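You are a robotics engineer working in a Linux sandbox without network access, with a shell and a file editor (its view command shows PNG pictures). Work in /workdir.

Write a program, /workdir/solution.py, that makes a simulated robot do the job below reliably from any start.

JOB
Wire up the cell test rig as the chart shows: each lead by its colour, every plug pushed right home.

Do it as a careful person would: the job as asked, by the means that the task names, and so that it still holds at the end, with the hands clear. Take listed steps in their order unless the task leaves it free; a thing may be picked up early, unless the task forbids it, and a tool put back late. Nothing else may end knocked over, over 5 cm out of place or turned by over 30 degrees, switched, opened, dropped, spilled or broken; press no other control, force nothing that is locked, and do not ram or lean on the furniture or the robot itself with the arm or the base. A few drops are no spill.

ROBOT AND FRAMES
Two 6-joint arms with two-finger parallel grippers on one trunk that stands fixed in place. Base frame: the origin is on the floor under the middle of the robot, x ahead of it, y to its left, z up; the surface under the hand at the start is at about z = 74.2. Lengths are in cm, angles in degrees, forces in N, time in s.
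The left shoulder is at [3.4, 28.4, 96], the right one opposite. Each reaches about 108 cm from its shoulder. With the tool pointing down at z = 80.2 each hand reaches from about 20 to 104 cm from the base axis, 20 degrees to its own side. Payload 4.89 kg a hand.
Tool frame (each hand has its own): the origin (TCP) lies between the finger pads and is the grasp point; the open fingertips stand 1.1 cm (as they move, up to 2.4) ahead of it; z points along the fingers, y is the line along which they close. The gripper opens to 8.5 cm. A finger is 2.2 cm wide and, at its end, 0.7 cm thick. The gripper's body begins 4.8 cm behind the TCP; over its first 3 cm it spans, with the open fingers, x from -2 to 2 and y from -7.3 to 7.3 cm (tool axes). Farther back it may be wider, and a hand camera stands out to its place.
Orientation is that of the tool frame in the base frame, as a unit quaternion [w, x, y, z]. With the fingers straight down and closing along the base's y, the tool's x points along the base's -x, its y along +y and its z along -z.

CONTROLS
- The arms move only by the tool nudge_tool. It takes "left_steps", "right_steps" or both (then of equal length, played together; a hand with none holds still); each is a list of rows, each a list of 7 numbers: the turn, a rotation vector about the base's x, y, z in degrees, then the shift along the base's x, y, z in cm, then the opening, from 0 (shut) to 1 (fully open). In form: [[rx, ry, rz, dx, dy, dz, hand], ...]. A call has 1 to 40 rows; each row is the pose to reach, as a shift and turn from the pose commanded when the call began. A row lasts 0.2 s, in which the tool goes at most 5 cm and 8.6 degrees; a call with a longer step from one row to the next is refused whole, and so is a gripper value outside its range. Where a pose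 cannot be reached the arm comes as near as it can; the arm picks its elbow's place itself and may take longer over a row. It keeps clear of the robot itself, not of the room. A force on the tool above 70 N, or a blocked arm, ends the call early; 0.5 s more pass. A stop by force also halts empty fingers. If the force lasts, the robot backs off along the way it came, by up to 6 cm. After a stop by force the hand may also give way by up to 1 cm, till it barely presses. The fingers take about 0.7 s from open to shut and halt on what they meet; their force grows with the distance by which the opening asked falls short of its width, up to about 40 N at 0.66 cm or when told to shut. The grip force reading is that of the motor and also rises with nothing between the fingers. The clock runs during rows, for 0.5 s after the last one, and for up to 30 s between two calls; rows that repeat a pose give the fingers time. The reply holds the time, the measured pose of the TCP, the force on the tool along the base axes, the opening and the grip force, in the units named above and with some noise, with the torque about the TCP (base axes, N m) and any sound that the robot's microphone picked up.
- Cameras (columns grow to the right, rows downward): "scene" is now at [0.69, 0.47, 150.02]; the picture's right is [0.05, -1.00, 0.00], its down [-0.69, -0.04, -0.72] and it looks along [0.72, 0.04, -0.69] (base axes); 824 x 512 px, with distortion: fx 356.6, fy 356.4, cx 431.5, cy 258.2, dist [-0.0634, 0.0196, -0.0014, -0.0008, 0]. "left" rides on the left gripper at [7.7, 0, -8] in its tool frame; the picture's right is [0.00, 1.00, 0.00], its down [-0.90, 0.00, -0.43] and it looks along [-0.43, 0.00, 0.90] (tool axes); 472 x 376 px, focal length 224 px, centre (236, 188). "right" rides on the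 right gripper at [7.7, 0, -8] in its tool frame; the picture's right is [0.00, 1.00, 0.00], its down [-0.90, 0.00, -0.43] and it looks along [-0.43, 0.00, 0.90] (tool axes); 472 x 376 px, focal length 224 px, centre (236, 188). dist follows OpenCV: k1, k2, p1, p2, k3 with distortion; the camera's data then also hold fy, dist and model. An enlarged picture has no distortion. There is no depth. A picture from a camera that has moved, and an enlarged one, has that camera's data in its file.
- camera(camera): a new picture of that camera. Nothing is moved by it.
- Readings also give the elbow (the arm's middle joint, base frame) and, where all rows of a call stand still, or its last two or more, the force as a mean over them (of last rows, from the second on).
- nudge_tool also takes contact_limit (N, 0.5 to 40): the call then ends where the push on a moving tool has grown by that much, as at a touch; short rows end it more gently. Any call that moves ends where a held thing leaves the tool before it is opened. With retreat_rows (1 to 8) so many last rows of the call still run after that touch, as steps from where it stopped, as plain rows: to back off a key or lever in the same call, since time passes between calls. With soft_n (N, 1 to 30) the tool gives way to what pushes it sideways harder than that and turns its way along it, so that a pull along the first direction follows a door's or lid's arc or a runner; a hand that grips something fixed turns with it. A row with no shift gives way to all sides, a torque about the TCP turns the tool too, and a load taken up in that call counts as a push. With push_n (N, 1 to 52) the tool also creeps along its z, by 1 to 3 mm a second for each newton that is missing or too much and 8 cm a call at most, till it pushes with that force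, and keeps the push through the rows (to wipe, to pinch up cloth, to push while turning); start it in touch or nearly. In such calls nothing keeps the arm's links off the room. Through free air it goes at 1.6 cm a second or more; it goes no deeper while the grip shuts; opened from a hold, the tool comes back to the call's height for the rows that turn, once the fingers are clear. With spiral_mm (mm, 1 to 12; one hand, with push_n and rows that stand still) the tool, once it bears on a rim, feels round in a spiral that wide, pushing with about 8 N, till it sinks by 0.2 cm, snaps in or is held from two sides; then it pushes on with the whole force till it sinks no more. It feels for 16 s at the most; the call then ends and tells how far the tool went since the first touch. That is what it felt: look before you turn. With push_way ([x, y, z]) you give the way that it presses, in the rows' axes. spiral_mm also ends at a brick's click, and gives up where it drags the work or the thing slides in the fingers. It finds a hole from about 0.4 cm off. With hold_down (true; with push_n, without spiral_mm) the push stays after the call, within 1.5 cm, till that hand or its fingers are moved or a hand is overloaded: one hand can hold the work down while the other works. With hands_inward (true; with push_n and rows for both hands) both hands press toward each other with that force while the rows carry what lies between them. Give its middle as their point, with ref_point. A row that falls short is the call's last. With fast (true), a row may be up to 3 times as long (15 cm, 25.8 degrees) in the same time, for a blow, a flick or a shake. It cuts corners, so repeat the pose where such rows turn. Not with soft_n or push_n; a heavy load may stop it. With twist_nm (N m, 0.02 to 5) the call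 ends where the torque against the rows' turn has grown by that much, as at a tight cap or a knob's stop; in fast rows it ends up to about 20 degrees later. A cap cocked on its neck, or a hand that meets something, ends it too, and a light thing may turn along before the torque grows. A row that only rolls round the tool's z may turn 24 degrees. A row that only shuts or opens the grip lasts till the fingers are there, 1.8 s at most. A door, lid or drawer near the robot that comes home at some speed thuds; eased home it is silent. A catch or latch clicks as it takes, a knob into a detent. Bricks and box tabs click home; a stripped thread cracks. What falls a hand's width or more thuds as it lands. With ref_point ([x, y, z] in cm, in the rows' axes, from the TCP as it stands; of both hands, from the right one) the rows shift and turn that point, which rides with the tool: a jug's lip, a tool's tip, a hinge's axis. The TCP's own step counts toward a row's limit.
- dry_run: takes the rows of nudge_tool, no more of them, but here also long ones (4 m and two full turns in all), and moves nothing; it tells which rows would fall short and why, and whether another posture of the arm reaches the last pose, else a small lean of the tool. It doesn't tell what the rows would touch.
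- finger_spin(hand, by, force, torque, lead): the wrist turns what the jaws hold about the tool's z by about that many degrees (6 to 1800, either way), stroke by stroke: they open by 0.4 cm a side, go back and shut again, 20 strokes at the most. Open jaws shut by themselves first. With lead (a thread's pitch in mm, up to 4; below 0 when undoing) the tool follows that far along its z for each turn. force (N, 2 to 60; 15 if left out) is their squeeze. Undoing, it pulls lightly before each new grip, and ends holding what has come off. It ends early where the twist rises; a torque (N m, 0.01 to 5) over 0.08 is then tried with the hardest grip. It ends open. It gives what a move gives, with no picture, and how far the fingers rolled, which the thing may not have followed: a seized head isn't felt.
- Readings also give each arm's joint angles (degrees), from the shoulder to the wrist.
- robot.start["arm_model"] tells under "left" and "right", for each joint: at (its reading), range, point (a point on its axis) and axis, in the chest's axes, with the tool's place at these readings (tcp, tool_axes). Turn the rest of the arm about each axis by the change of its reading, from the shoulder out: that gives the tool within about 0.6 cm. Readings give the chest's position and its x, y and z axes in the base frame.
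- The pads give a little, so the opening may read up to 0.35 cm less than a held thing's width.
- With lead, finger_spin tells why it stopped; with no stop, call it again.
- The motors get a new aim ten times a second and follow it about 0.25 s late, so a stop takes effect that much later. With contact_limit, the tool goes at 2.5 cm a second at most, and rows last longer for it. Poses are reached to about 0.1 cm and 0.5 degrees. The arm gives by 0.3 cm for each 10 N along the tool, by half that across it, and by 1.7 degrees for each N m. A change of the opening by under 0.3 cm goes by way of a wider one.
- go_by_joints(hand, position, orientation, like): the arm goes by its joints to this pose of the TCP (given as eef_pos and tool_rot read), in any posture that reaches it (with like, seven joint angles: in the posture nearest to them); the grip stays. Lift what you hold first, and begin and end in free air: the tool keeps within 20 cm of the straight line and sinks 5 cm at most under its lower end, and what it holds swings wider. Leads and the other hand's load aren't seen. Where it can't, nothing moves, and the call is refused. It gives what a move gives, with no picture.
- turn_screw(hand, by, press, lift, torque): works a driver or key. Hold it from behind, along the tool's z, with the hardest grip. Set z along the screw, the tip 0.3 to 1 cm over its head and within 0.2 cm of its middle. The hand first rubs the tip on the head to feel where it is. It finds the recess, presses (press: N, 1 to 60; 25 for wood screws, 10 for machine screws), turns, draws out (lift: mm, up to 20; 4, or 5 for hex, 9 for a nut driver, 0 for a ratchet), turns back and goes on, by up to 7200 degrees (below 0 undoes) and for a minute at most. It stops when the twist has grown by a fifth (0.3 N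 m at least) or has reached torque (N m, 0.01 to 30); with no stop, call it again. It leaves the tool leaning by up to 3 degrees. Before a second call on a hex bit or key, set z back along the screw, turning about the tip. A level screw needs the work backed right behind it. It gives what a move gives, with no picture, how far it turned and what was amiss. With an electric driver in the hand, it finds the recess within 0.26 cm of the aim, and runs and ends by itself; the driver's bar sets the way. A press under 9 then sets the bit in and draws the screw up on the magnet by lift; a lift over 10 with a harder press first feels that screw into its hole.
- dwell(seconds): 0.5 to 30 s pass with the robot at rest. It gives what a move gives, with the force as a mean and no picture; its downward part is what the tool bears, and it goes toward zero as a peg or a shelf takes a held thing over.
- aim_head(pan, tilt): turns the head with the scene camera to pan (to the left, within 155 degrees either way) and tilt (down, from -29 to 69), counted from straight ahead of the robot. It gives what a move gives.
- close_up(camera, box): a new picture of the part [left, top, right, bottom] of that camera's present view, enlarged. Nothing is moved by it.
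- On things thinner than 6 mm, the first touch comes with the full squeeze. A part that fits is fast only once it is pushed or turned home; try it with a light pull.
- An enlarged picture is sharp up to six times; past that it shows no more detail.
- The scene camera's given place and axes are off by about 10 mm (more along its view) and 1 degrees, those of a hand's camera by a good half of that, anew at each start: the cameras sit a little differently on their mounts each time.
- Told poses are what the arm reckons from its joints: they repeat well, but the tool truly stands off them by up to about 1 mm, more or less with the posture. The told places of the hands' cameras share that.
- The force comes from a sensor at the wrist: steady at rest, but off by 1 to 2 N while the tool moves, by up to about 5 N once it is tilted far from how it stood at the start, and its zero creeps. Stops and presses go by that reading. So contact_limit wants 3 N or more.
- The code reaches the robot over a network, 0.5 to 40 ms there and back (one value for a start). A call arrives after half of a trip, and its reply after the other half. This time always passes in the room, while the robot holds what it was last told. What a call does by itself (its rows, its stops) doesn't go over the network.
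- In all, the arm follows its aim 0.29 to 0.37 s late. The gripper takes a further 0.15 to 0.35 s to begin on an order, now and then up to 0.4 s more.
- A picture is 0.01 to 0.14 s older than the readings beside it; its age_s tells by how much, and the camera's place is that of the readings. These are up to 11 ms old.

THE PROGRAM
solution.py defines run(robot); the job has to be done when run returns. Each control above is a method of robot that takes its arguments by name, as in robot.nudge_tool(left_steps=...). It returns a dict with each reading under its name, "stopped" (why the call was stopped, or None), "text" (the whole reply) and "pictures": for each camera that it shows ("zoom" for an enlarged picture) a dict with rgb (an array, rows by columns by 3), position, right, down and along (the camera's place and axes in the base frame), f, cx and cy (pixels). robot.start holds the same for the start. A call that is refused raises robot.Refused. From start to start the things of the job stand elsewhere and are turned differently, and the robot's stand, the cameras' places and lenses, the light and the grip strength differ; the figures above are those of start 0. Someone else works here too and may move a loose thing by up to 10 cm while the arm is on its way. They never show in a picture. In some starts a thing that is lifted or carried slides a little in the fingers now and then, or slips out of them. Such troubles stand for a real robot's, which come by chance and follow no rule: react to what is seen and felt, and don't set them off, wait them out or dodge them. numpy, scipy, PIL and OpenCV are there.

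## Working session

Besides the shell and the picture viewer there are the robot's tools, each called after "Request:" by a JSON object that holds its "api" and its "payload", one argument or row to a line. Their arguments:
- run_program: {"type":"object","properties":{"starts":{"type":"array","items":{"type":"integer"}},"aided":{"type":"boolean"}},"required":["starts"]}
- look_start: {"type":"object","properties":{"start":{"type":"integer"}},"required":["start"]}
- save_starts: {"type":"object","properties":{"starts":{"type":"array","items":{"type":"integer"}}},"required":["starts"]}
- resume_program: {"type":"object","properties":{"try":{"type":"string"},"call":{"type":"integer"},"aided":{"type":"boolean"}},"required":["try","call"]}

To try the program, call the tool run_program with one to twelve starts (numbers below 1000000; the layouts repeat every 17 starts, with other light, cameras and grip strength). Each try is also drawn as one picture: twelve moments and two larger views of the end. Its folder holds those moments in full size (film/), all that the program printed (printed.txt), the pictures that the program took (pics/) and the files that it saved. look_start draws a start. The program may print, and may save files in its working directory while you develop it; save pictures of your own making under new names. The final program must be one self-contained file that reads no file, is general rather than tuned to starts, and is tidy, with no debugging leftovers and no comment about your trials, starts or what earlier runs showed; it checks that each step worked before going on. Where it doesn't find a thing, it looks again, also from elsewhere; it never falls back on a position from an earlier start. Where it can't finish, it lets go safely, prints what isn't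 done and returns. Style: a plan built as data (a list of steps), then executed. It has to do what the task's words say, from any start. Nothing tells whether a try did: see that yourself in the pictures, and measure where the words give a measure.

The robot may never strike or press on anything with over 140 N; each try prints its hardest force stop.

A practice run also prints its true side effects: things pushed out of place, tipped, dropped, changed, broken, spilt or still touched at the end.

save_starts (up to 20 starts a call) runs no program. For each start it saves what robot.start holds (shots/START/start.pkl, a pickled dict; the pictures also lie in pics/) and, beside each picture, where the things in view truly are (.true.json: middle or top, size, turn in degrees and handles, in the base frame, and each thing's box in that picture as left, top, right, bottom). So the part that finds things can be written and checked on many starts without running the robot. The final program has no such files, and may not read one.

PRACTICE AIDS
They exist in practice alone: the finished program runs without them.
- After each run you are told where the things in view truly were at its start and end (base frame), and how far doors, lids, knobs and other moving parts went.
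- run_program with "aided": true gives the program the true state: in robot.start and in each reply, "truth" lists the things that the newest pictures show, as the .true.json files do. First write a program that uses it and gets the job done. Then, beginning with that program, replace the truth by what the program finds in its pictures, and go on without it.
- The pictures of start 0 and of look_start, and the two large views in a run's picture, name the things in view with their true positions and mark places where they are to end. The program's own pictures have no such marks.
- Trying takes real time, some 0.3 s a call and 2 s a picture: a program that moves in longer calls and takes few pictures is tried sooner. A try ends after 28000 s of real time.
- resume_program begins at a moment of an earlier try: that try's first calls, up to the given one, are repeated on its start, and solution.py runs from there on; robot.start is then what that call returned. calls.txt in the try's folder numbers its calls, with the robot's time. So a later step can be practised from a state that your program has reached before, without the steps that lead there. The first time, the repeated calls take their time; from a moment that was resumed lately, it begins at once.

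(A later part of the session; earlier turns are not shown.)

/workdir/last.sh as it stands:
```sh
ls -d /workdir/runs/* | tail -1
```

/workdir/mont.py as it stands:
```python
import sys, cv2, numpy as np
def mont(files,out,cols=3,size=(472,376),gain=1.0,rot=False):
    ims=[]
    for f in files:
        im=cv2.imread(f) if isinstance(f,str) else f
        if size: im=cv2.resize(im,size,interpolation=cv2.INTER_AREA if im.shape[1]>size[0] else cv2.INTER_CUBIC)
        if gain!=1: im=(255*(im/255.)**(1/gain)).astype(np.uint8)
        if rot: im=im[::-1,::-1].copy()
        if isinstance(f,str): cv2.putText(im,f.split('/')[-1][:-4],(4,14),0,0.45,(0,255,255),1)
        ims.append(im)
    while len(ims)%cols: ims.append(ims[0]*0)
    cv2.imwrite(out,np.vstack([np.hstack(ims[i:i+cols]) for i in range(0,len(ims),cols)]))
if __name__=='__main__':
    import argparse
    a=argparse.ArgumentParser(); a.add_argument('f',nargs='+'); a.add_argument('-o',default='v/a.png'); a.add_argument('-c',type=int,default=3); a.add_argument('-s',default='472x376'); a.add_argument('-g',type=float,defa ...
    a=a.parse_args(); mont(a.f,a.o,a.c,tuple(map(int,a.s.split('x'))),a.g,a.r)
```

View /workdir/v/a.png

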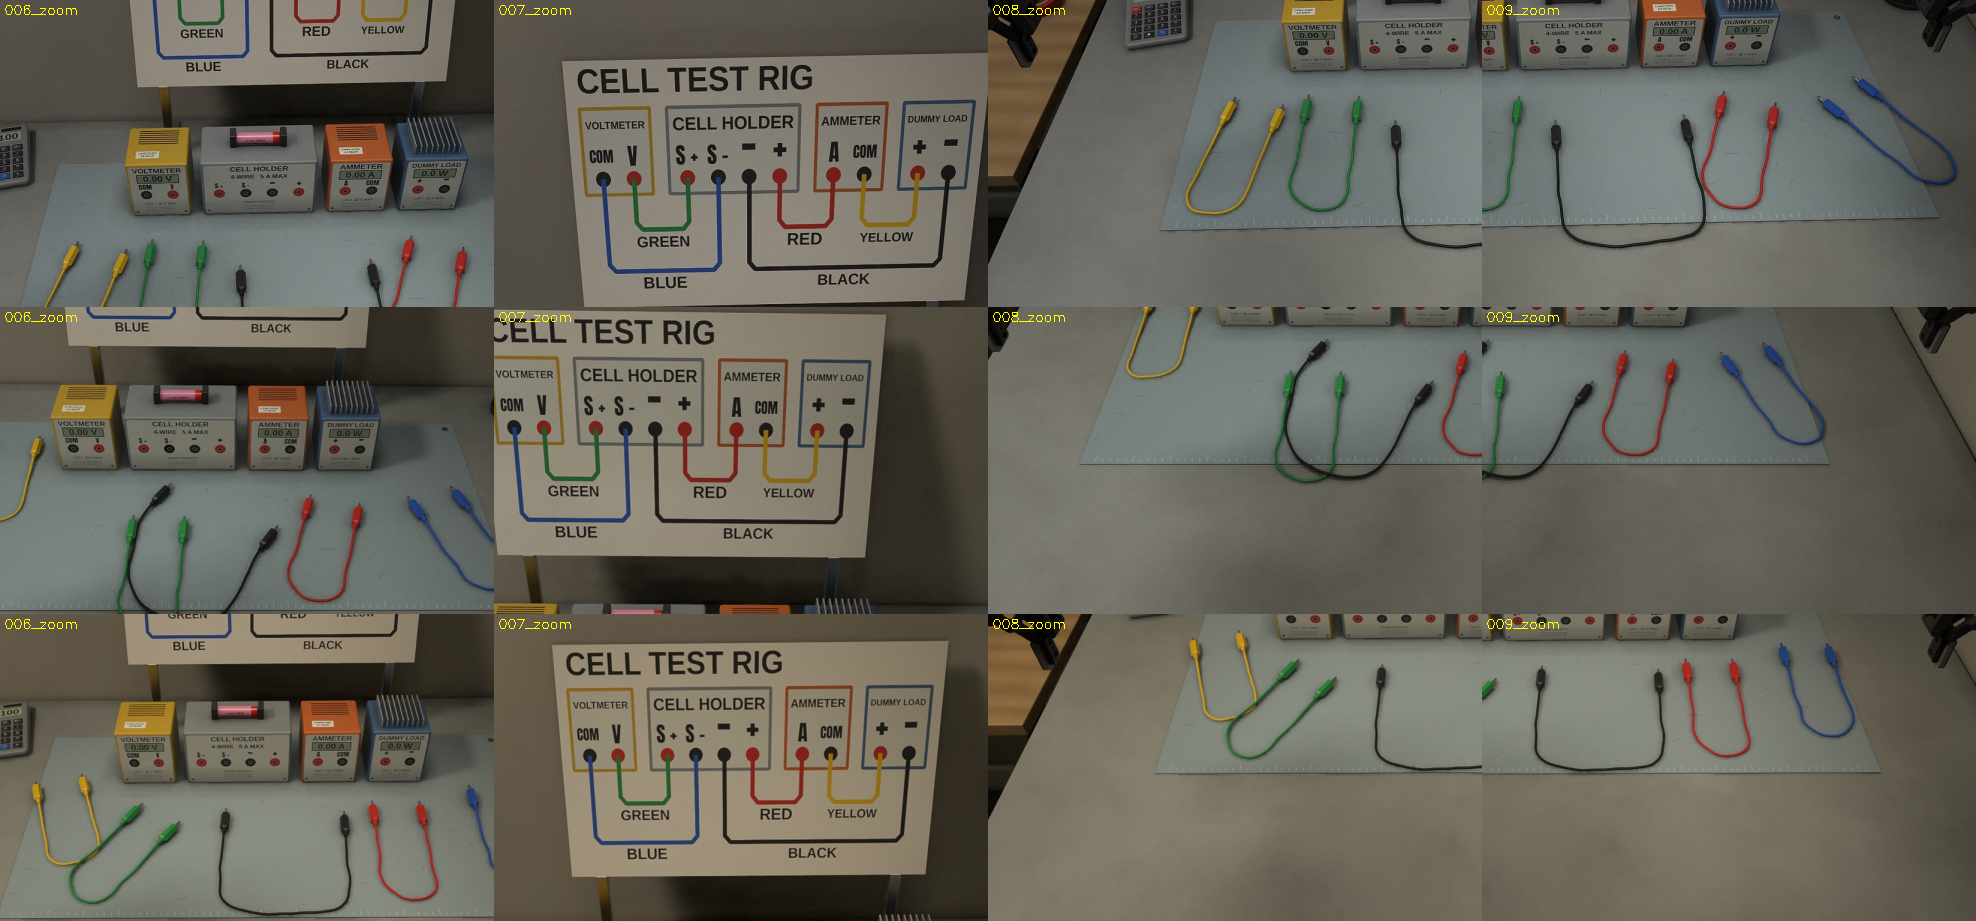

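```bash
cd /workdir; mkdir -p src
cat > src/a_vision.py <<'EOF'
"""Wire up the cell test rig as its chart shows.

The head camera finds the rig, reads the chart and maps the loose leads. Both hand cameras
are calibrated on the sockets. A plan (a list of steps) is built from that map and executed:
each plug is measured from close by, picked up, measured again in the fingers, pushed home and
checked. When a step fails, a new plan is built from what is then seen.

Lengths are in cm, angles in degrees. A pose is a 4 x 4 matrix. The rig's frame has its origin
on the mat at the foot of the front panels, x into the panels and y to the left. A plug's frame
has its origin in the middle of the body and x toward the pin.
"""
import itertools
from collections import Counter, namedtuple

import cv2
import numpy as np
from scipy import ndimage
from scipy.optimize import least_squares
from scipy.spatial.transform import Rotation

COLOURS = ("red", "green", "blue", "yellow", "black")
MAT_Z = 74.2

# The rig: its sockets from left to right, and the block that the instruments fill.
SOCKET_Y = np.array([23.0, 19, 12, 8, 4, 0, -7, -11, -18, -22])
SOCKET_IS_RED = np.array([0, 1, 1, 0, 0, 1, 1, 0, 1, 0], bool)
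SOCKET_Z = 4.5
SOCKET_RADIUS = 0.85
SOCKETS = np.array([[0, y, SOCKET_Z] for y in SOCKET_Y])
RIG_HALF_WIDTH = 26.0
RIG_HEIGHT = 12.5

# A plug: a six-sided body with the pin ahead of it and a tapered sleeve behind it.
BODY_HALF_LENGTH = 1.5
BODY_RADIUS = 0.7
PIN_LENGTH = 1.5
PIN_TIP = np.array([BODY_HALF_LENGTH + PIN_LENGTH, 0, 0])
REST_HEIGHT = 0.6


class Failed(Exception):
    """A step did not come out as it should."""


# ---------------------------------------------------------------------------------- geometry

def pose(position=(0, 0, 0), yaw=0.0, pitch=0.0, roll=0.0):
    """The pose whose x axis heads along yaw and rises by pitch."""
    matrix = np.eye(4)
    matrix[:3, :3] = Rotation.from_euler("ZYX", [yaw, -pitch, roll], degrees=True).as_matrix()
    matrix[:3, 3] = position
    return matrix


def place(frame, points):
    """Points given in a frame, as seen from that frame's parent."""
    return np.asarray(points, float) @ frame[:3, :3].T + frame[:3, 3]


def within(frame, points):
    """Points given in a frame's parent, as seen from the frame."""
    return (np.asarray(points, float) - frame[:3, 3]) @ frame[:3, :3]


def yaw_of(frame):
    return np.degrees(np.arctan2(frame[1, 0], frame[0, 0]))


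def pitch_of(frame):
    return np.degrees(np.arcsin(np.clip(frame[2, 0], -1, 1)))


def lattice(xs, ys, zs):
    """All points with these coordinates; a single value leaves out its axis."""
    return np.stack(np.meshgrid(xs, ys, zs, indexing="ij"), -1).squeeze()


def ring(x, radius, corners):
    angles = np.arange(corners) * 2 * np.pi / corners
    return np.c_[np.full(corners, x), radius * np.cos(angles), radius * np.sin(angles)]


BODY = np.vstack([ring(BODY_HALF_LENGTH, BODY_RADIUS, 6), ring(-BODY_HALF_LENGTH, BODY_RADIUS, 6),
                  ring(-1.8, 0.45, 6)])
SLEEVE = np.vstack([ring(-1.8, 0.39, 16), ring(-2.7, 0.28, 16)])
CABLE_STUB = np.vstack([ring(-2.7, 0.22, 8), ring(-3.5, 0.22, 8)])


# ------------------------------------------------------------------------------------ vision

class View:
    """A picture with its camera; mount is the camera's turn and shift from its told place."""

    def __init__(self, picture, mount):
        told = np.array([picture["right"], picture["down"], picture["along"]]).T
        self.axes = told @ Rotation.from_rotvec(mount[:3], degrees=True).as_matrix()
        self.eye = picture["position"] + told @ mount[3:]
        self.focal = picture["f"]
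        self.centre = np.array([picture["cx"], picture["cy"]]) - 0.5
        self.picture = picture
        self.rgb = picture["rgb"]

    def project(self, points):
        local = (points - self.eye) @ self.axes
        return self.centre + self.focal * local[..., :2] / np.maximum(local[..., 2:], 1e-3)

    def rays(self, pixels):
        return np.c_[(pixels - self.centre) / self.focal, np.ones(len(pixels))] @ self.axes.T

    def scale(self, point):
        """Pixels per cm at this point."""
        return self.focal / ((point - self.eye) @ self.axes[:, 2])

    def sees(self, points):
        pixels = self.project(points)
        return np.all((pixels > 1) & (pixels < np.array(self.rgb.shape[1::-1]) - 2), -1)

    def rectify(self, points):
        """The picture's colours at a sheet of points."""
        return sample(self.rgb.astype(np.float32), self.project(points))


def sample(image, pixels):
    return cv2.remap(image, pixels.astype(np.float32), None, cv2.INTER_LINEAR,
                     borderMode=cv2.BORDER_REPLICATE)


def disc(radius):
    size = 2 * int(round(radius)) + 1
    return cv2.getStructuringElement(cv2.MORPH_ELLIPSE, (size, size))


def ramp(values, low, high):
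    return np.clip((values - low) / (high - low), 0, 1)


def colour_masks(rgb, scale):
    """For each colour, how surely each pixel shows a narrow thing of that colour (0 to 1)."""
    logs = np.log(cv2.GaussianBlur(rgb.astype(np.float32), (0, 0), 0.8) + 6)
    tint = np.median((logs - logs.mean(2, keepdims=True))[::4, ::4], axis=(0, 1))
    red, green, blue = cv2.split(logs - tint)
    window = np.ones((2 * int(1.5 * scale) + 1,) * 2, np.uint8)

    def narrow(values):
        return cv2.morphologyEx(values, cv2.MORPH_TOPHAT, window)

    strengths = {"red": red - np.maximum(green, blue) - np.maximum(green - blue, 0),
                 "green": green - np.maximum(red, blue),
                 "blue": blue - np.maximum(red, green),
                 "yellow": 0.7 * (np.minimum(red, green) - blue - np.abs(red - green))}
    masks = {colour: ramp(narrow(np.maximum(strength, 0)), 0.14, 0.38)
             for colour, strength in strengths.items()}
    coloured = np.max(list(strengths.values()), axis=0)
    darkness = narrow(-np.maximum(np.maximum(red, green), blue))
    masks["black"] = ramp(darkness, 0.35, 0.75) * (1 - ramp(coloured, 0.15, 0.3))
    return masks


def peaks(values, floor, spacing, most):
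    """Row and column of the highest values, each at least spacing from the others."""
    values, found = values.astype(np.float32), []
    while len(found) < most and values.max() > floor:
        row, column = np.unravel_index(values.argmax(), values.shape)
        found.append((row, column))
        cv2.circle(values, (int(column), int(row)), int(spacing), float(floor) - 1, -1)
    return np.array(found, int).reshape(-1, 2)


def find_rig(view):
    """The rig's rough pose from the pattern of its red sockets, or None."""
    scale = view.focal * view.axes[2, 2] / (MAT_Z - view.eye[2])
    red = (colour_masks(view.rgb, scale)["red"] > 0.6).astype(np.uint8)
    _, _, stats, centres = cv2.connectedComponentsWithStats(red)
    area = stats[:, cv2.CC_STAT_AREA] / scale ** 2
    rays = view.rays(centres[(area > 0.15) & (area < 4)])
    spots = (view.eye + rays * (MAT_Z + SOCKET_Z - view.eye[2]) / rays[:, 2:])[:, :2]
    offsets = SOCKET_Y[SOCKET_IS_RED]
    for left, right in itertools.permutations(spots, 2):
        along = (left - right) / np.ptp(offsets)
        if along[1] < 0.7 or abs(np.linalg.norm(along) - 1) > 0.12:
            continue
        origin = right - offsets[-1] * along
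        expected = origin + offsets[:, None] * along
        if np.linalg.norm(expected[:, None] - spots, axis=2).min(1).max() < 0.7:
            return pose([*origin, MAT_Z], np.degrees(np.arctan2(-along[0], along[1])))
    return None


def read_chart(view, sheet, step):
    """The two sockets of each colour, or None; sheet is a lattice over the chart, upright."""
    rgb = view.rectify(sheet)
    masks = colour_masks(rgb, 1 / step)
    ink = (sum(masks.values()) > 0.4).astype(np.uint8)
    ink = cv2.morphologyEx(ink, cv2.MORPH_CLOSE, disc(1))
    radii = np.hypot(*np.mgrid[-15:16, -15:16]) * step
    dot = (radii < 0.9).astype(np.float32)
    likeness = cv2.matchTemplate(ink.astype(np.float32), dot, cv2.TM_CCOEFF_NORMED)
    spots = peaks(likeness, 0.68, 2 / step, 30) + 15
    for first, last in itertools.permutations(spots, 2):
        if last[1] - first[1] < 20 / step:
            continue
        line = np.interp(spots[:, 1], [first[1], last[1]], [first[0], last[0]], -99, -99)
        dots = sorted(spots[np.abs(spots[:, 0] - line) < 0.5 / step], key=lambda spot: spot[1])
        if len(dots) != len(SOCKETS):
            continue

        def colour_below(spot, near, far):
            patch = np.s_[spot[0] + int(near / step):spot[0] + int(far / step),
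                          spot[1] - 2:spot[1] + 3]
            return max(COLOURS, key=lambda colour: masks[colour][patch].sum())

        is_red = [colour_below(spot, -0.7, -0.3) == "red" for spot in dots]
        lines = [colour_below(spot, 1.2, 4.0) for spot in dots]
        if np.array_equal(is_red, SOCKET_IS_RED) and set(Counter(lines).values()) == {2}:
            return {colour: [i for i, line in enumerate(lines) if line == colour]
                    for colour in COLOURS}
    return None


def find_socket(view, rig, socket, search):
    """The pixel of a socket's middle, looked for within search of where it should be."""
    step, half = 0.04, 27
    steps = np.arange(-half - int(search / step), half + int(search / step) + 1) * step
    if not view.sees(place(rig, SOCKETS[socket] + ring(0, 1.2, 4))).all():
        return None
    image = view.rectify(place(rig, SOCKETS[socket] + lattice(0, steps, steps)))[..., 1]
    radii = np.hypot(*np.mgrid[-half:half + 1, -half:half + 1]) * step
    likeness = cv2.matchTemplate(image, (radii > SOCKET_RADIUS).astype(np.float32),
                                 cv2.TM_CCOEFF_NORMED)
    if likeness.max() < 0.7:
        return None
    middle = np.array(np.unravel_index(likeness.argmax(), likeness.shape), float) + half
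    spokes = ring(1, 1, 48)
    reach = np.arange(0.6, 1.1, 0.01) / step
    for _ in range(2):
        profiles = sample(image, (middle + spokes[:, None, 1:] * reach[:, None])[..., ::-1])
        dark = profiles[:, :6].mean(1, keepdims=True)
        light = np.maximum(profiles[:, -6:].mean(1, keepdims=True), dark + 1)
        rim = reach[-1] - ramp(profiles, dark, light).sum(1) * (reach[1] - reach[0])
        circle = np.linalg.lstsq(spokes, rim, rcond=None)[0]
        middle += circle[1:]
    if np.std(rim - spokes @ circle) * step > 0.035:
        return None
    return view.project(place(rig, SOCKETS[socket] + np.r_[0, steps[0] + middle * step]))


def fit_mount(sightings, rig, mount, rig_doubt):
    """The camera mount and rig pose that explain sightings (picture, socket, pixel) best."""
    def moved(values):
        return rig @ pose(values[6:9], values[9])

    def misses(values):
        sockets = place(moved(values), SOCKETS)
        errors = []
        for picture, socket, pixel in sightings:
            view = View(picture, values[:6])
            errors.append((view.project(sockets[socket]) - pixel) / view.scale(sockets[socket]))
        return np.concatenate(errors)

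    fit = least_squares(lambda x: np.r_[misses(x) / 0.02, x[:6], x[6:] / rig_doubt],
                        np.r_[mount, np.zeros(4)], loss="soft_l1", f_scale=2)
    return fit.x[:6], moved(fit.x), np.median(np.abs(misses(fit.x)))


class Map:
    """The leads as seen from above, over a stretch of the table given in the rig's frame."""

    def __init__(self, views, rig, x_range, y_range, step=0.1):
        self.step = step
        self.eye = within(rig, views[0].eye)
        self.points = lattice(np.arange(*x_range, step), np.arange(*y_range, step), REST_HEIGHT)
        self.corner = self.points[0, 0, :2]
        self.masks = {colour: np.zeros(self.points.shape[:2], np.float32) for colour in COLOURS}
        sheet = place(rig, self.points)
        in_sight = ~self._behind_rig()
        for view in views:
            seen = view.sees(sheet) & in_sight
            if not seen.any():
                continue
            pixels = view.project(sheet)
            for colour, mask in colour_masks(view.rgb, view.scale(sheet[seen].mean(0))).items():
                self.masks[colour] = np.maximum(self.masks[colour], sample(mask, pixels) * seen)

    def _behind_rig(self):
        x, y = self.points[..., 0], self.points[..., 1]
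        share = np.clip(x / np.maximum(x - self.eye[0], 1e-3), 0, 1)
        at_panel = y + (self.eye[1] - y) * share
        return (x > -1) & (np.minimum(np.abs(y), np.abs(at_panel)) < RIG_HALF_WIDTH + 0.5)

    def pixels(self, points):
        return (np.asarray(points)[..., :2] - self.corner)[..., ::-1] / self.step

    def read(self, image, points):
        points = np.asarray(points)
        return sample(image, self.pixels(points).reshape(1, -1, 2)).reshape(points.shape[:-1])

    def solid(self, colour):
        """Where the lead of this colour is, without specks."""
        labels, _ = ndimage.label(self.masks[colour] > 0.5, np.ones((3, 3)))
        return (labels > 0) & (np.bincount(labels.ravel())[labels] * self.step ** 2 > 0.5)

    def _shadow(self, plug):
        """The outlines, in pixels, of the parts of a plug as this map shows them."""
        for part in (BODY, SLEEVE, CABLE_STUB):
            rays = place(plug, part) - self.eye
            pixels = self.pixels(self.eye + rays * (REST_HEIGHT - self.eye[2]) / rays[:, 2:])
            yield cv2.convexHull(pixels.astype(np.float32))[:, 0]

    def _match(self, mask, cell, yaw):
        """The best fit of a plug with this heading near a cell: its likeness and pose."""
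        half, search = int(4.6 / self.step), int(1.6 / self.step)
        shape = np.zeros((2 * half + 1,) * 2, np.uint8)
        for outline in self._shadow(pose(self.points[tuple(cell)], yaw)):
            corners = np.round((outline - cell[::-1] + half) * 16).astype(np.int32)
            cv2.fillConvexPoly(shape, corners, 1, shift=4)
        border = cv2.dilate(shape, disc(0.5 / self.step)) - shape
        core = cv2.erode(shape, disc(1))
        kernel = (core / core.sum() - border / border.sum()).astype(np.float32)
        size = 2 * (half + search) + 1
        patch = cv2.getRectSubPix(mask, (size, size), (float(cell[1]), float(cell[0])))
        scores = cv2.matchTemplate(patch, kernel, cv2.TM_CCORR)
        shift = np.array(np.unravel_index(scores.argmax(), scores.shape)) - search
        return scores.max(), pose(self.points[tuple(cell)] + np.r_[shift * self.step, 0], yaw)

    def _cable_behind(self, mask, plug):
        """From -1 to 1: how much more cable there is behind the plug than ahead of it."""
        fan = lattice([3.8, 4.3, 4.8], np.linspace(-1.2, 1.2, 25), 0)
        behind, ahead = (self.read(mask, place(plug, side * fan)).max(1).mean() for side in (-1, 1))
        return behind - ahead

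    def find_plugs(self, colour, count):
        """The poses of the plugs of this colour that lie here, the surest first."""
        mask, found = self.masks[colour], []
        kernel = disc(0.6 / self.step).astype(np.float32)
        for cell in peaks(cv2.filter2D(mask, -1, kernel / kernel.sum()), 0.55, 2 / self.step, 8):
            rough = [self._match(mask, cell, yaw) for yaw in range(0, 360, 12)]
            _, best = max(rough, key=lambda fit: fit[0] + 0.08 * self._cable_behind(mask, fit[1]))
            fine = [self._match(mask, cell, yaw_of(best) + turn) for turn in range(-6, 7, 3)]
            found.append(max(fine, key=lambda fit: fit[0]))
        plugs = []
        for likeness, plug in sorted(found, key=lambda fit: -fit[0]):
            if likeness > 0.5 and all(np.linalg.norm((plug - other)[:3, 3]) > 1.3 for other in plugs):
                plugs.append(plug)
        self.debug = sorted([round(float(f[0]), 2) for f in found])[::-1]
        return plugs[:count]


def outline_of(view, plug):
    """Points on the outline of a plug (in its own frame), and the outline's normals there."""
    hulls = []
    for part in (BODY, SLEEVE, CABLE_STUB):
        pixels = view.project(place(plug, part)).astype(np.float32)
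        order = cv2.convexHull(pixels, returnPoints=False).ravel()
        hulls.append((part[order], pixels[order]))
    scale, points, normals = view.scale(plug[:3, 3]), [], []
    for corners, pixels in hulls[:2]:
        sides, edges = np.roll(pixels, -1, 0) - pixels, np.roll(corners, -1, 0) - corners
        lengths = np.linalg.norm(sides, axis=1)
        ends = np.cumsum(lengths)
        for run in np.arange(0.03 * scale, ends[-1], 0.06 * scale):
            i = min(np.searchsorted(ends, run), len(ends) - 1)
            share = 1 - (ends[i] - run) / lengths[i]
            pixel = tuple(map(float, pixels[i] + share * sides[i]))
            if all(other is pixels or cv2.pointPolygonTest(other, pixel, True) < -0.05 * scale
                   for _, other in hulls):
                points.append(corners[i] + share * edges[i])
                normals.append(np.array([sides[i, 1], -sides[i, 0]]) / lengths[i])
    return np.array(points), np.array(normals)


class Edges:
    """Finds the border of a plug of one colour in a view."""

    def __init__(self, view, colour, near):
        self.view = view
        self.scale = view.scale(near)
        self.own = colour_masks(view.rgb, self.scale)[colour]
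        self.light = cv2.GaussianBlur(view.rgb.astype(np.float32), (0, 0), 0.9).min(2)

    def strength(self, pixels, normals):
        """How much each pixel looks like the plug's border, with the normal pointing out."""
        inner, outer = (sample(self.light, pixels + side * normals) for side in (-1.5, 1.5))
        own_inner, own_outer = (sample(self.own, pixels + side * normals) for side in (-3, 3))
        contrast = (outer - inner) / (sample(self.light, pixels + 4 * normals) + 15)
        return np.maximum(contrast, 0) * (0.2 + 0.8 * own_inner) * (1 - 0.7 * own_outer)

    def snap(self, pixels, normals, reach):
        """The border nearest to each pixel along its normal, and whether there is one."""
        offsets = np.arange(-reach * self.scale, reach * self.scale, 0.25)
        strength = self.strength(pixels[:, None] + offsets[:, None] * normals[:, None],
                                 normals[:, None])
        best = (strength * (1 - 0.3 * (offsets / offsets[0]) ** 2)).argmax(1)
        found = (strength.max(1) > 0.06) & (best > 0) & (best < len(offsets) - 1)
        return pixels + offsets[best, None] * normals, found


def fit_plug(edge_views, guess, doubt, visible=None):
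    """Fit the plug's outline to the views.

    doubt tells how far the guess may be off: x, y, z, yaw, pitch and roll in its own frame.
    visible picks the outline points to go by. Gives the pose and the share of the outline found.
    """
    def moved(values):
        return guess @ pose(values[:3], *values[3:])

    def misses(values, matches):
        plug = moved(values)
        return np.concatenate([
            np.sum((edges.view.project(place(plug, points)) - border) * normals, 1) / edges.scale
            for edges, points, normals, border in matches])

    values = np.zeros(6)
    for reach in (0.35, 0.25, 0.15, 0.1, 0.1):
        matches, total = [], 0
        for edges in edge_views:
            points, normals = outline_of(edges.view, moved(values))
            if visible:
                points, normals = points[visible(points)], normals[visible(points)]
            pixels = edges.view.project(place(moved(values), points))
            border, found = edges.snap(pixels, normals, reach)
            matches.append((edges, points[found], normals[found], border[found]))
            total += len(points)
        for _ in range(3):
            weights = 1 / np.sqrt(1 + (misses(values, matches) / (0.25 * reach)) ** 2) / 0.04
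            values = least_squares(lambda x: np.r_[weights * misses(x, matches), x / doubt],
                                   values, x_scale=doubt, max_nfev=3).x
    return moved(values), np.sum(np.abs(misses(values, matches)) < 0.04) / total
EOF
cat > t_scene.py <<'EOF'
import sys,glob,pickle,time; sys.path.insert(0,'src')
from a_vision import *
from mont import mont
np.set_printoptions(precision=2,suppress=True,linewidth=170)
PAL={'red':(0,0,255),'green':(0,200,0),'blue':(255,80,0),'yellow':(0,220,220),'black':(255,255,255)}
def draw(m):
    im=sum(m.masks[c][...,None]*np.array(PAL[c]) for c in COLOURS); return np.clip(im,0,255).astype(np.uint8)
if __name__=='__main__':
  ims=[]
  for D in sorted(glob.glob('runs/007_*')):
    log=pickle.load(open(D+'/log.pkl','rb')); P=[l[2]['pictures']['zoom'] for l in log[1:]]
    v=[View(p,np.zeros(6)) for p in P]; t=time.time()
    rig=find_rig(v[0]); true=pose([round((rig[0,3]-4)/5)*5+4,round((rig[1,3]-2)/5)*5+2,74.2])
    s=[(P[0],i,find_socket(v[0],rig,i,1.5)) for i in range(10)]; s=[x for x in s if x[2] is not None]
    mount,_,err=fit_mount(s,true,np.zeros(6),1e-3)
    sheet=place(rig,lattice(15,np.arange(36,-36,-.1),np.arange(50,8,-.1))).transpose(1,0,2)
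    print(D,rig[:3,3],round(yaw_of(rig),1),len(s),mount,round(err,3),read_chart(v[1],sheet,.1))
    m=Map([View(p,mount) for p in P[2:]],true,(-48,10),(-50,52))
    tr=log[0][2]['truth']; out=[]
    for c in COLOURS:
        for p in m.find_plugs(c,2):
            w=place(true@p,[.15,0,0]); tt=min([x for x in tr if x['name']==c+' plug'],key=lambda x:np.linalg.norm(x['centre']-w))
            out.append([*(w-tt['centre'])[:2],(yaw_of(p)-tt['yaw']-90+180)%360-180])
        print(' ',c,m.debug,end='')
    out=np.array(out); print('\n  ',len(out),out.mean(0),np.abs(out).max(0),round(time.time()-t,1))
    ims.append(draw(m)[::-1,::-1].copy())
  mont(ims,'v/a.png',3,(612,348))
EOF
python3 t_scene.py
```

```text
runs/007_start19 [78.88 -7.83 74.2 ] 1.7 10 [ 0.1   0.05  1.14  0.01 -0.03 -0.52] 0.001 {'red': [5, 6], 'green': [1, 2], 'blue': [0, 3], 'yellow': [7, 8], 'black': [4, 9]}
  red [0.91, 0.91, 0.91, 0.9, 0.39, 0.36]  green [0.94, 0.94, 0.94, 0.93]  blue [0.91, 0.91, 0.91, 0.9, 0.62, 0.35, 0.33, 0.33]  yellow [0.93, 0.93, 0.91, 0.83, 0.74]  black [0.91, 0.9, 0.9, 0.82, 0.63, 0.47, 0.39, 0.39]
   10 [-0.01  0.02  0.1 ] [0.15 0.11 2.  ] 2.8
runs/007_start20 [90.25 -4.19 74.2 ] -0.1 10 [-0.31 -0.32 -0.12 -0.48  0.18 -0.22] 0.001 {'red': [5, 6], 'green': [1, 2], 'blue': [0, 3], 'yellow': [7, 8], 'black': [4, 9]}
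  red [0.92, 0.92, 0.92, 0.92, 0.74, 0.41, 0.4, 0.37]  green [0.94, 0.94, 0.93, 0.93]  blue [0.94, 0.93, 0.93, 0.93, 0.77, 0.37, 0.35]  yellow [0.93, 0.93, 0.92, 0.9]  black [0.91, 0.88, 0.85, 0.81, 0.8, 0.38, 0.37, 0.35]
   10 [0.06 0.   0.7 ] [0.15 0.08 2.  ] 2.7
runs/007_start21 [89.22  2.1  74.2 ] -0.5 10 [-0.04  0.19 -0.29 -0.26 -0.1   1.29] 0.001 {'red': [5, 6], 'green': [1, 2], 'blue': [0, 3], 'yellow': [7, 8], 'black': [4, 9]}
  red [0.92, 0.92, 0.9, 0.9, 0.5, 0.5, 0.39, 0.35]  green [0.93, 0.93, 0.93, 0.92]  blue [0.9, 0.9, 0.9, 0.89, 0.72, 0.69, 0.31]  yellow [0.91, 0.91, 0.85, 0.85, 0.79]  black [0.87, 0.86, 0.86, 0.86, 0.56, 0.56, 0.46, 0.41]
   10 [-0.06  0.03  1.1 ] [0.65 0.1  2.  ] 2.8
runs/007_start24 [72.81 -8.49 74.2 ] 0.6 10 [ 0.39 -0.06  0.41 -0.4  -0.22  0.46] 0.001 {'red': [5, 6], 'green': [1, 2], 'blue': [0, 3], 'yellow': [7, 8], 'black': [4, 9]}
  red [0.86, 0.86, 0.86, 0.85, 0.64, 0.62, 0.43, 0.42]  green [0.95, 0.95, 0.94, 0.94, 0.77, 0.74, 0.36]  blue [0.93, 0.93, 0.92, 0.92, 0.63]  yellow [0.94, 0.94, 0.94, 0.93]  black [0.92, 0.92, 0.91, 0.82, 0.57, 0.52, 0.42, 0.42]
   10 [0.01 0.02 0.4 ] [0.13 0.07 2.  ] 2.7
runs/007_start25 [81.26  3.31 74.2 ] -0.0 10 [-0.56  0.66  0.03 -0.1   0.21  4.58] 0.001 {'red': [5, 6], 'green': [1, 2], 'blue': [0, 3], 'yellow': [7, 8], 'black': [4, 9]}
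  red [0.92, 0.92, 0.92, 0.91, 0.42, 0.42, 0.41, 0.4]  green [0.93, 0.93, 0.93, 0.93]  blue [0.89, 0.88, 0.87, 0.83, 0.8, 0.63, 0.63, 0.32]  yellow [0.94, 0.93, 0.92, 0.92, 0.68, 0.36]  black [0.91, 0.87, 0.87, 0.83, 0.65, 0.6, 0.33, 0.31]
   10 [0.   0.05 0.6 ] [0.25 0.21 2.  ] 2.8
runs/007_start26 [84.18  1.85 74.2 ] 0.4 10 [-0.05 -0.1   0.23  0.01 -0.01  0.41] 0.001 {'red': [5, 6], 'green': [1, 2], 'blue': [0, 3], 'yellow': [7, 8], 'black': [4, 9]}
  red [0.92, 0.92, 0.9, 0.9, 0.37]  green [0.92, 0.92, 0.91, 0.88, 0.77, 0.73]  blue [0.91, 0.91, 0.91, 0.9, 0.66, 0.62, 0.38]  yellow [0.91, 0.9, 0.9, 0.9, 0.35, 0.34, 0.33, 0.33]  black [0.88, 0.82, 0.82, 0.76, 0.63, 0.59, 0.53, 0.34]
   10 [ 0.03 -0.01 -0.  ] [0.12 0.11 2.  ] 2.7
runs/007_start27 [82.49 -0.52 74.2 ] 0.9 10 [ 0.41 -1.1   0.54  4.57 -0.29  1.11] 0.002 {'red': [5, 6], 'green': [1, 2], 'blue': [0, 3], 'yellow': [7, 8], 'black': [4, 9]}
  red [0.91, 0.9, 0.88, 0.88, 0.43, 0.42, 0.41]  green [0.94, 0.93, 0.93, 0.93, 0.79, 0.32]  blue [0.94, 0.94, 0.93, 0.93, 0.76, 0.66]  yellow [0.93, 0.93, 0.92, 0.89]  black [0.91, 0.89, 0.89, 0.87, 0.81, 0.66, 0.47, 0.44]
   10 [-0.15 -1.99  0.4 ] [2.26 5.07 4.  ] 2.6
runs/007_start29 [91.07  4.48 74.2 ] -0.3 10 [-0.49  1.14 -0.08  0.09  0.09  1.96] 0.001 {'red': [5, 6], 'green': [1, 2], 'blue': [0, 3], 'yellow': [7, 8], 'black': [4, 9]}
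  red [0.91, 0.91, 0.9, 0.9, 0.38, 0.35]  green [0.94, 0.94, 0.92, 0.92]  blue [0.9, 0.9, 0.9, 0.9, 0.63, 0.4, 0.3]  yellow [0.54, 0.51]  black [0.75, 0.75, 0.71, 0.68, 0.68, 0.67, 0.5, 0.46]
   10 [-0.58 -0.07  0.5 ] [3.05 0.2  3.  ] 2.3
runs/007_start31 [89.19 -4.52 74.2 ] 0.5 10 [-0.07 -0.67  0.22 -0.24  0.19 -1.98] 0.001 {'red': [5, 6], 'green': [1, 2], 'blue': [0, 3], 'yellow': [7, 8], 'black': [4, 9]}
  red [0.91, 0.91, 0.9, 0.9, 0.71, 0.34]  green [0.91, 0.91, 0.91, 0.91, 0.81, 0.78]  blue [0.91, 0.9, 0.9, 0.88, 0.7, 0.3]  yellow [0.92, 0.92, 0.91, 0.91, 0.82]  black [0.9, 0.89, 0.87, 0.84, 0.82, 0.33, 0.32]
   10 [-0.04  0.01  0.6 ] [0.16 0.1  2.  ] 2.4
```

View /workdir/v/a.png

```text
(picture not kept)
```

```bash
cd /workdir; ls . src runs | tr '\n' ' '; echo
python3 - <<'EOF'
import sys,pickle; sys.path.insert(0,'src')
from a_vision import *
np.set_printoptions(precision=2,suppress=True,linewidth=170)
log=pickle.load(open('runs/007_start27/log.pkl','rb')); P=[l[2]['pictures']['zoom'] for l in log[1:]]
v=View(P[0],np.zeros(6)); rig=find_rig(v); true=pose([84,2,74.2])
s=[(P[0],i,find_socket(v,rig,i,1.5)) for i in range(10)]
mount,_,err=fit_mount(s,true,np.zeros(6),1e-3); m=Map([View(p,mount) for p in P[2:]],true,(-48,10),(-50,52))
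tr=log[0][2]['truth']
print('start 27 with the rig at y=2:',mount,max(min(np.linalg.norm(x['centre']-place(true@p,[.15,0,0])) for x in tr if x['name']==c+' plug') for c in COLOURS for p in m.find_plugs(c,2)))
EOF
cat > t_fit.py <<'EOF'
import sys,glob,pickle,time; sys.path.insert(0,'src')
from a_vision import *
import a_vision as V
from mont import mont
np.set_printoptions(precision=2,suppress=True,linewidth=170)
def overlay(view,plug,g=1.5):
    im=(255*(view.rgb[...,::-1]/255.)**(1/g)).astype(np.uint8).copy()
    pts,n=outline_of(view,plug)
    for p in view.project(place(plug,pts)): cv2.circle(im,tuple(np.round(p*16).astype(int).tolist()),10,(255,255,0),-1,cv2.LINE_AA,4)
    cv2.circle(im,tuple(np.round(view.project(place(plug,PIN_TIP))).astype(int).tolist()),2,(255,0,255),-1)
    return im[::-1,::-1].copy()
if __name__=='__main__':
    M={'right':np.array([0.44,0.28,-0.45,-0.41,0.07,-0.18]),'left':np.array([0.69,-0.16,0.3,0.22,-0.25,0.27])}
    log=pickle.load(open('runs/004_start0/log.pkl','rb')); ims=[]
    for k in (0,1,3,4,12,13,14,16):
        h,s,r=log[k]; v=View(list(r['pictures'].values())[0],M[h])
        ts=[t for t in r['truth'] if t['name']=='red plug']; t=ts[0] if k<16 else ts[1]
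        g=pose(t['centre'],t['yaw']+90)@pose([-.15,0,0.1]); t0=time.time()
        p,q=fit_plug([Edges(v,'red',g[:3,3])],g,np.array([.5,.5,.5,5,5,5]),(lambda P:np.abs(P[:,1])<0.62) if k in(3,4) else None)
        print(k,place(p,[.15,0,0])-t['centre'],Rotation.from_matrix(p[:3,:3]).as_euler('ZYX',degrees=True),t['yaw']+90,round(q,2),round(time.time()-t0,2))
        ims.append(overlay(v,p))
    mont(ims,'v/a.png',4)
EOF
python3 t_fit.py
```

```text
.: NOTES.md cal_test.py devlib.py last.sh mont.py pics runs shots solution.py src start0 t_scene.py v  runs: 002_start0 003_start0 004_start0 005_start0 006_start1 006_start11 006_start13 006_start2 006_start3 006_start4 006_start6 006_start8 007_start19 007_start20 007_start21 007_start24 007_start25 007_start26 007_start27 007_start29 007_start31  src: a_vision.py 
start 27 with the rig at y=2: [ 0.41 -1.27  0.53 -0.11 -0.29  1.11] 0.15041057765968463
0 [-0.3   0.11  0.46] [-22.33   0.72   2.05] -22.0 0.81 0.11
1 [-0.49  0.15  0.52] [-22.33   4.01   0.89] -22.0 0.78 0.16
3 [-0.12  0.03  0.19] [-21.49  -0.1    0.17] -22.0 1.0 0.11
4 [-0.15 -0.01  0.15] [ 0.3  -0.09  0.25] 0.0 1.0 0.13
12 [-0.31  0.01  0.42] [-0.28 -3.87 -0.52] 0.0 0.76 0.14
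13 [-0.3   0.01  0.46] [-0.15 -4.54  0.15] 0.0 0.82 0.11
14 [-0.07  0.49  0.2 ] [ 4.49 -1.71 -2.54] 0.0 0.85 0.09
16 [-0.63  0.45  1.03] [-35.65   5.16   0.59] -36.0 0.92 0.11
```

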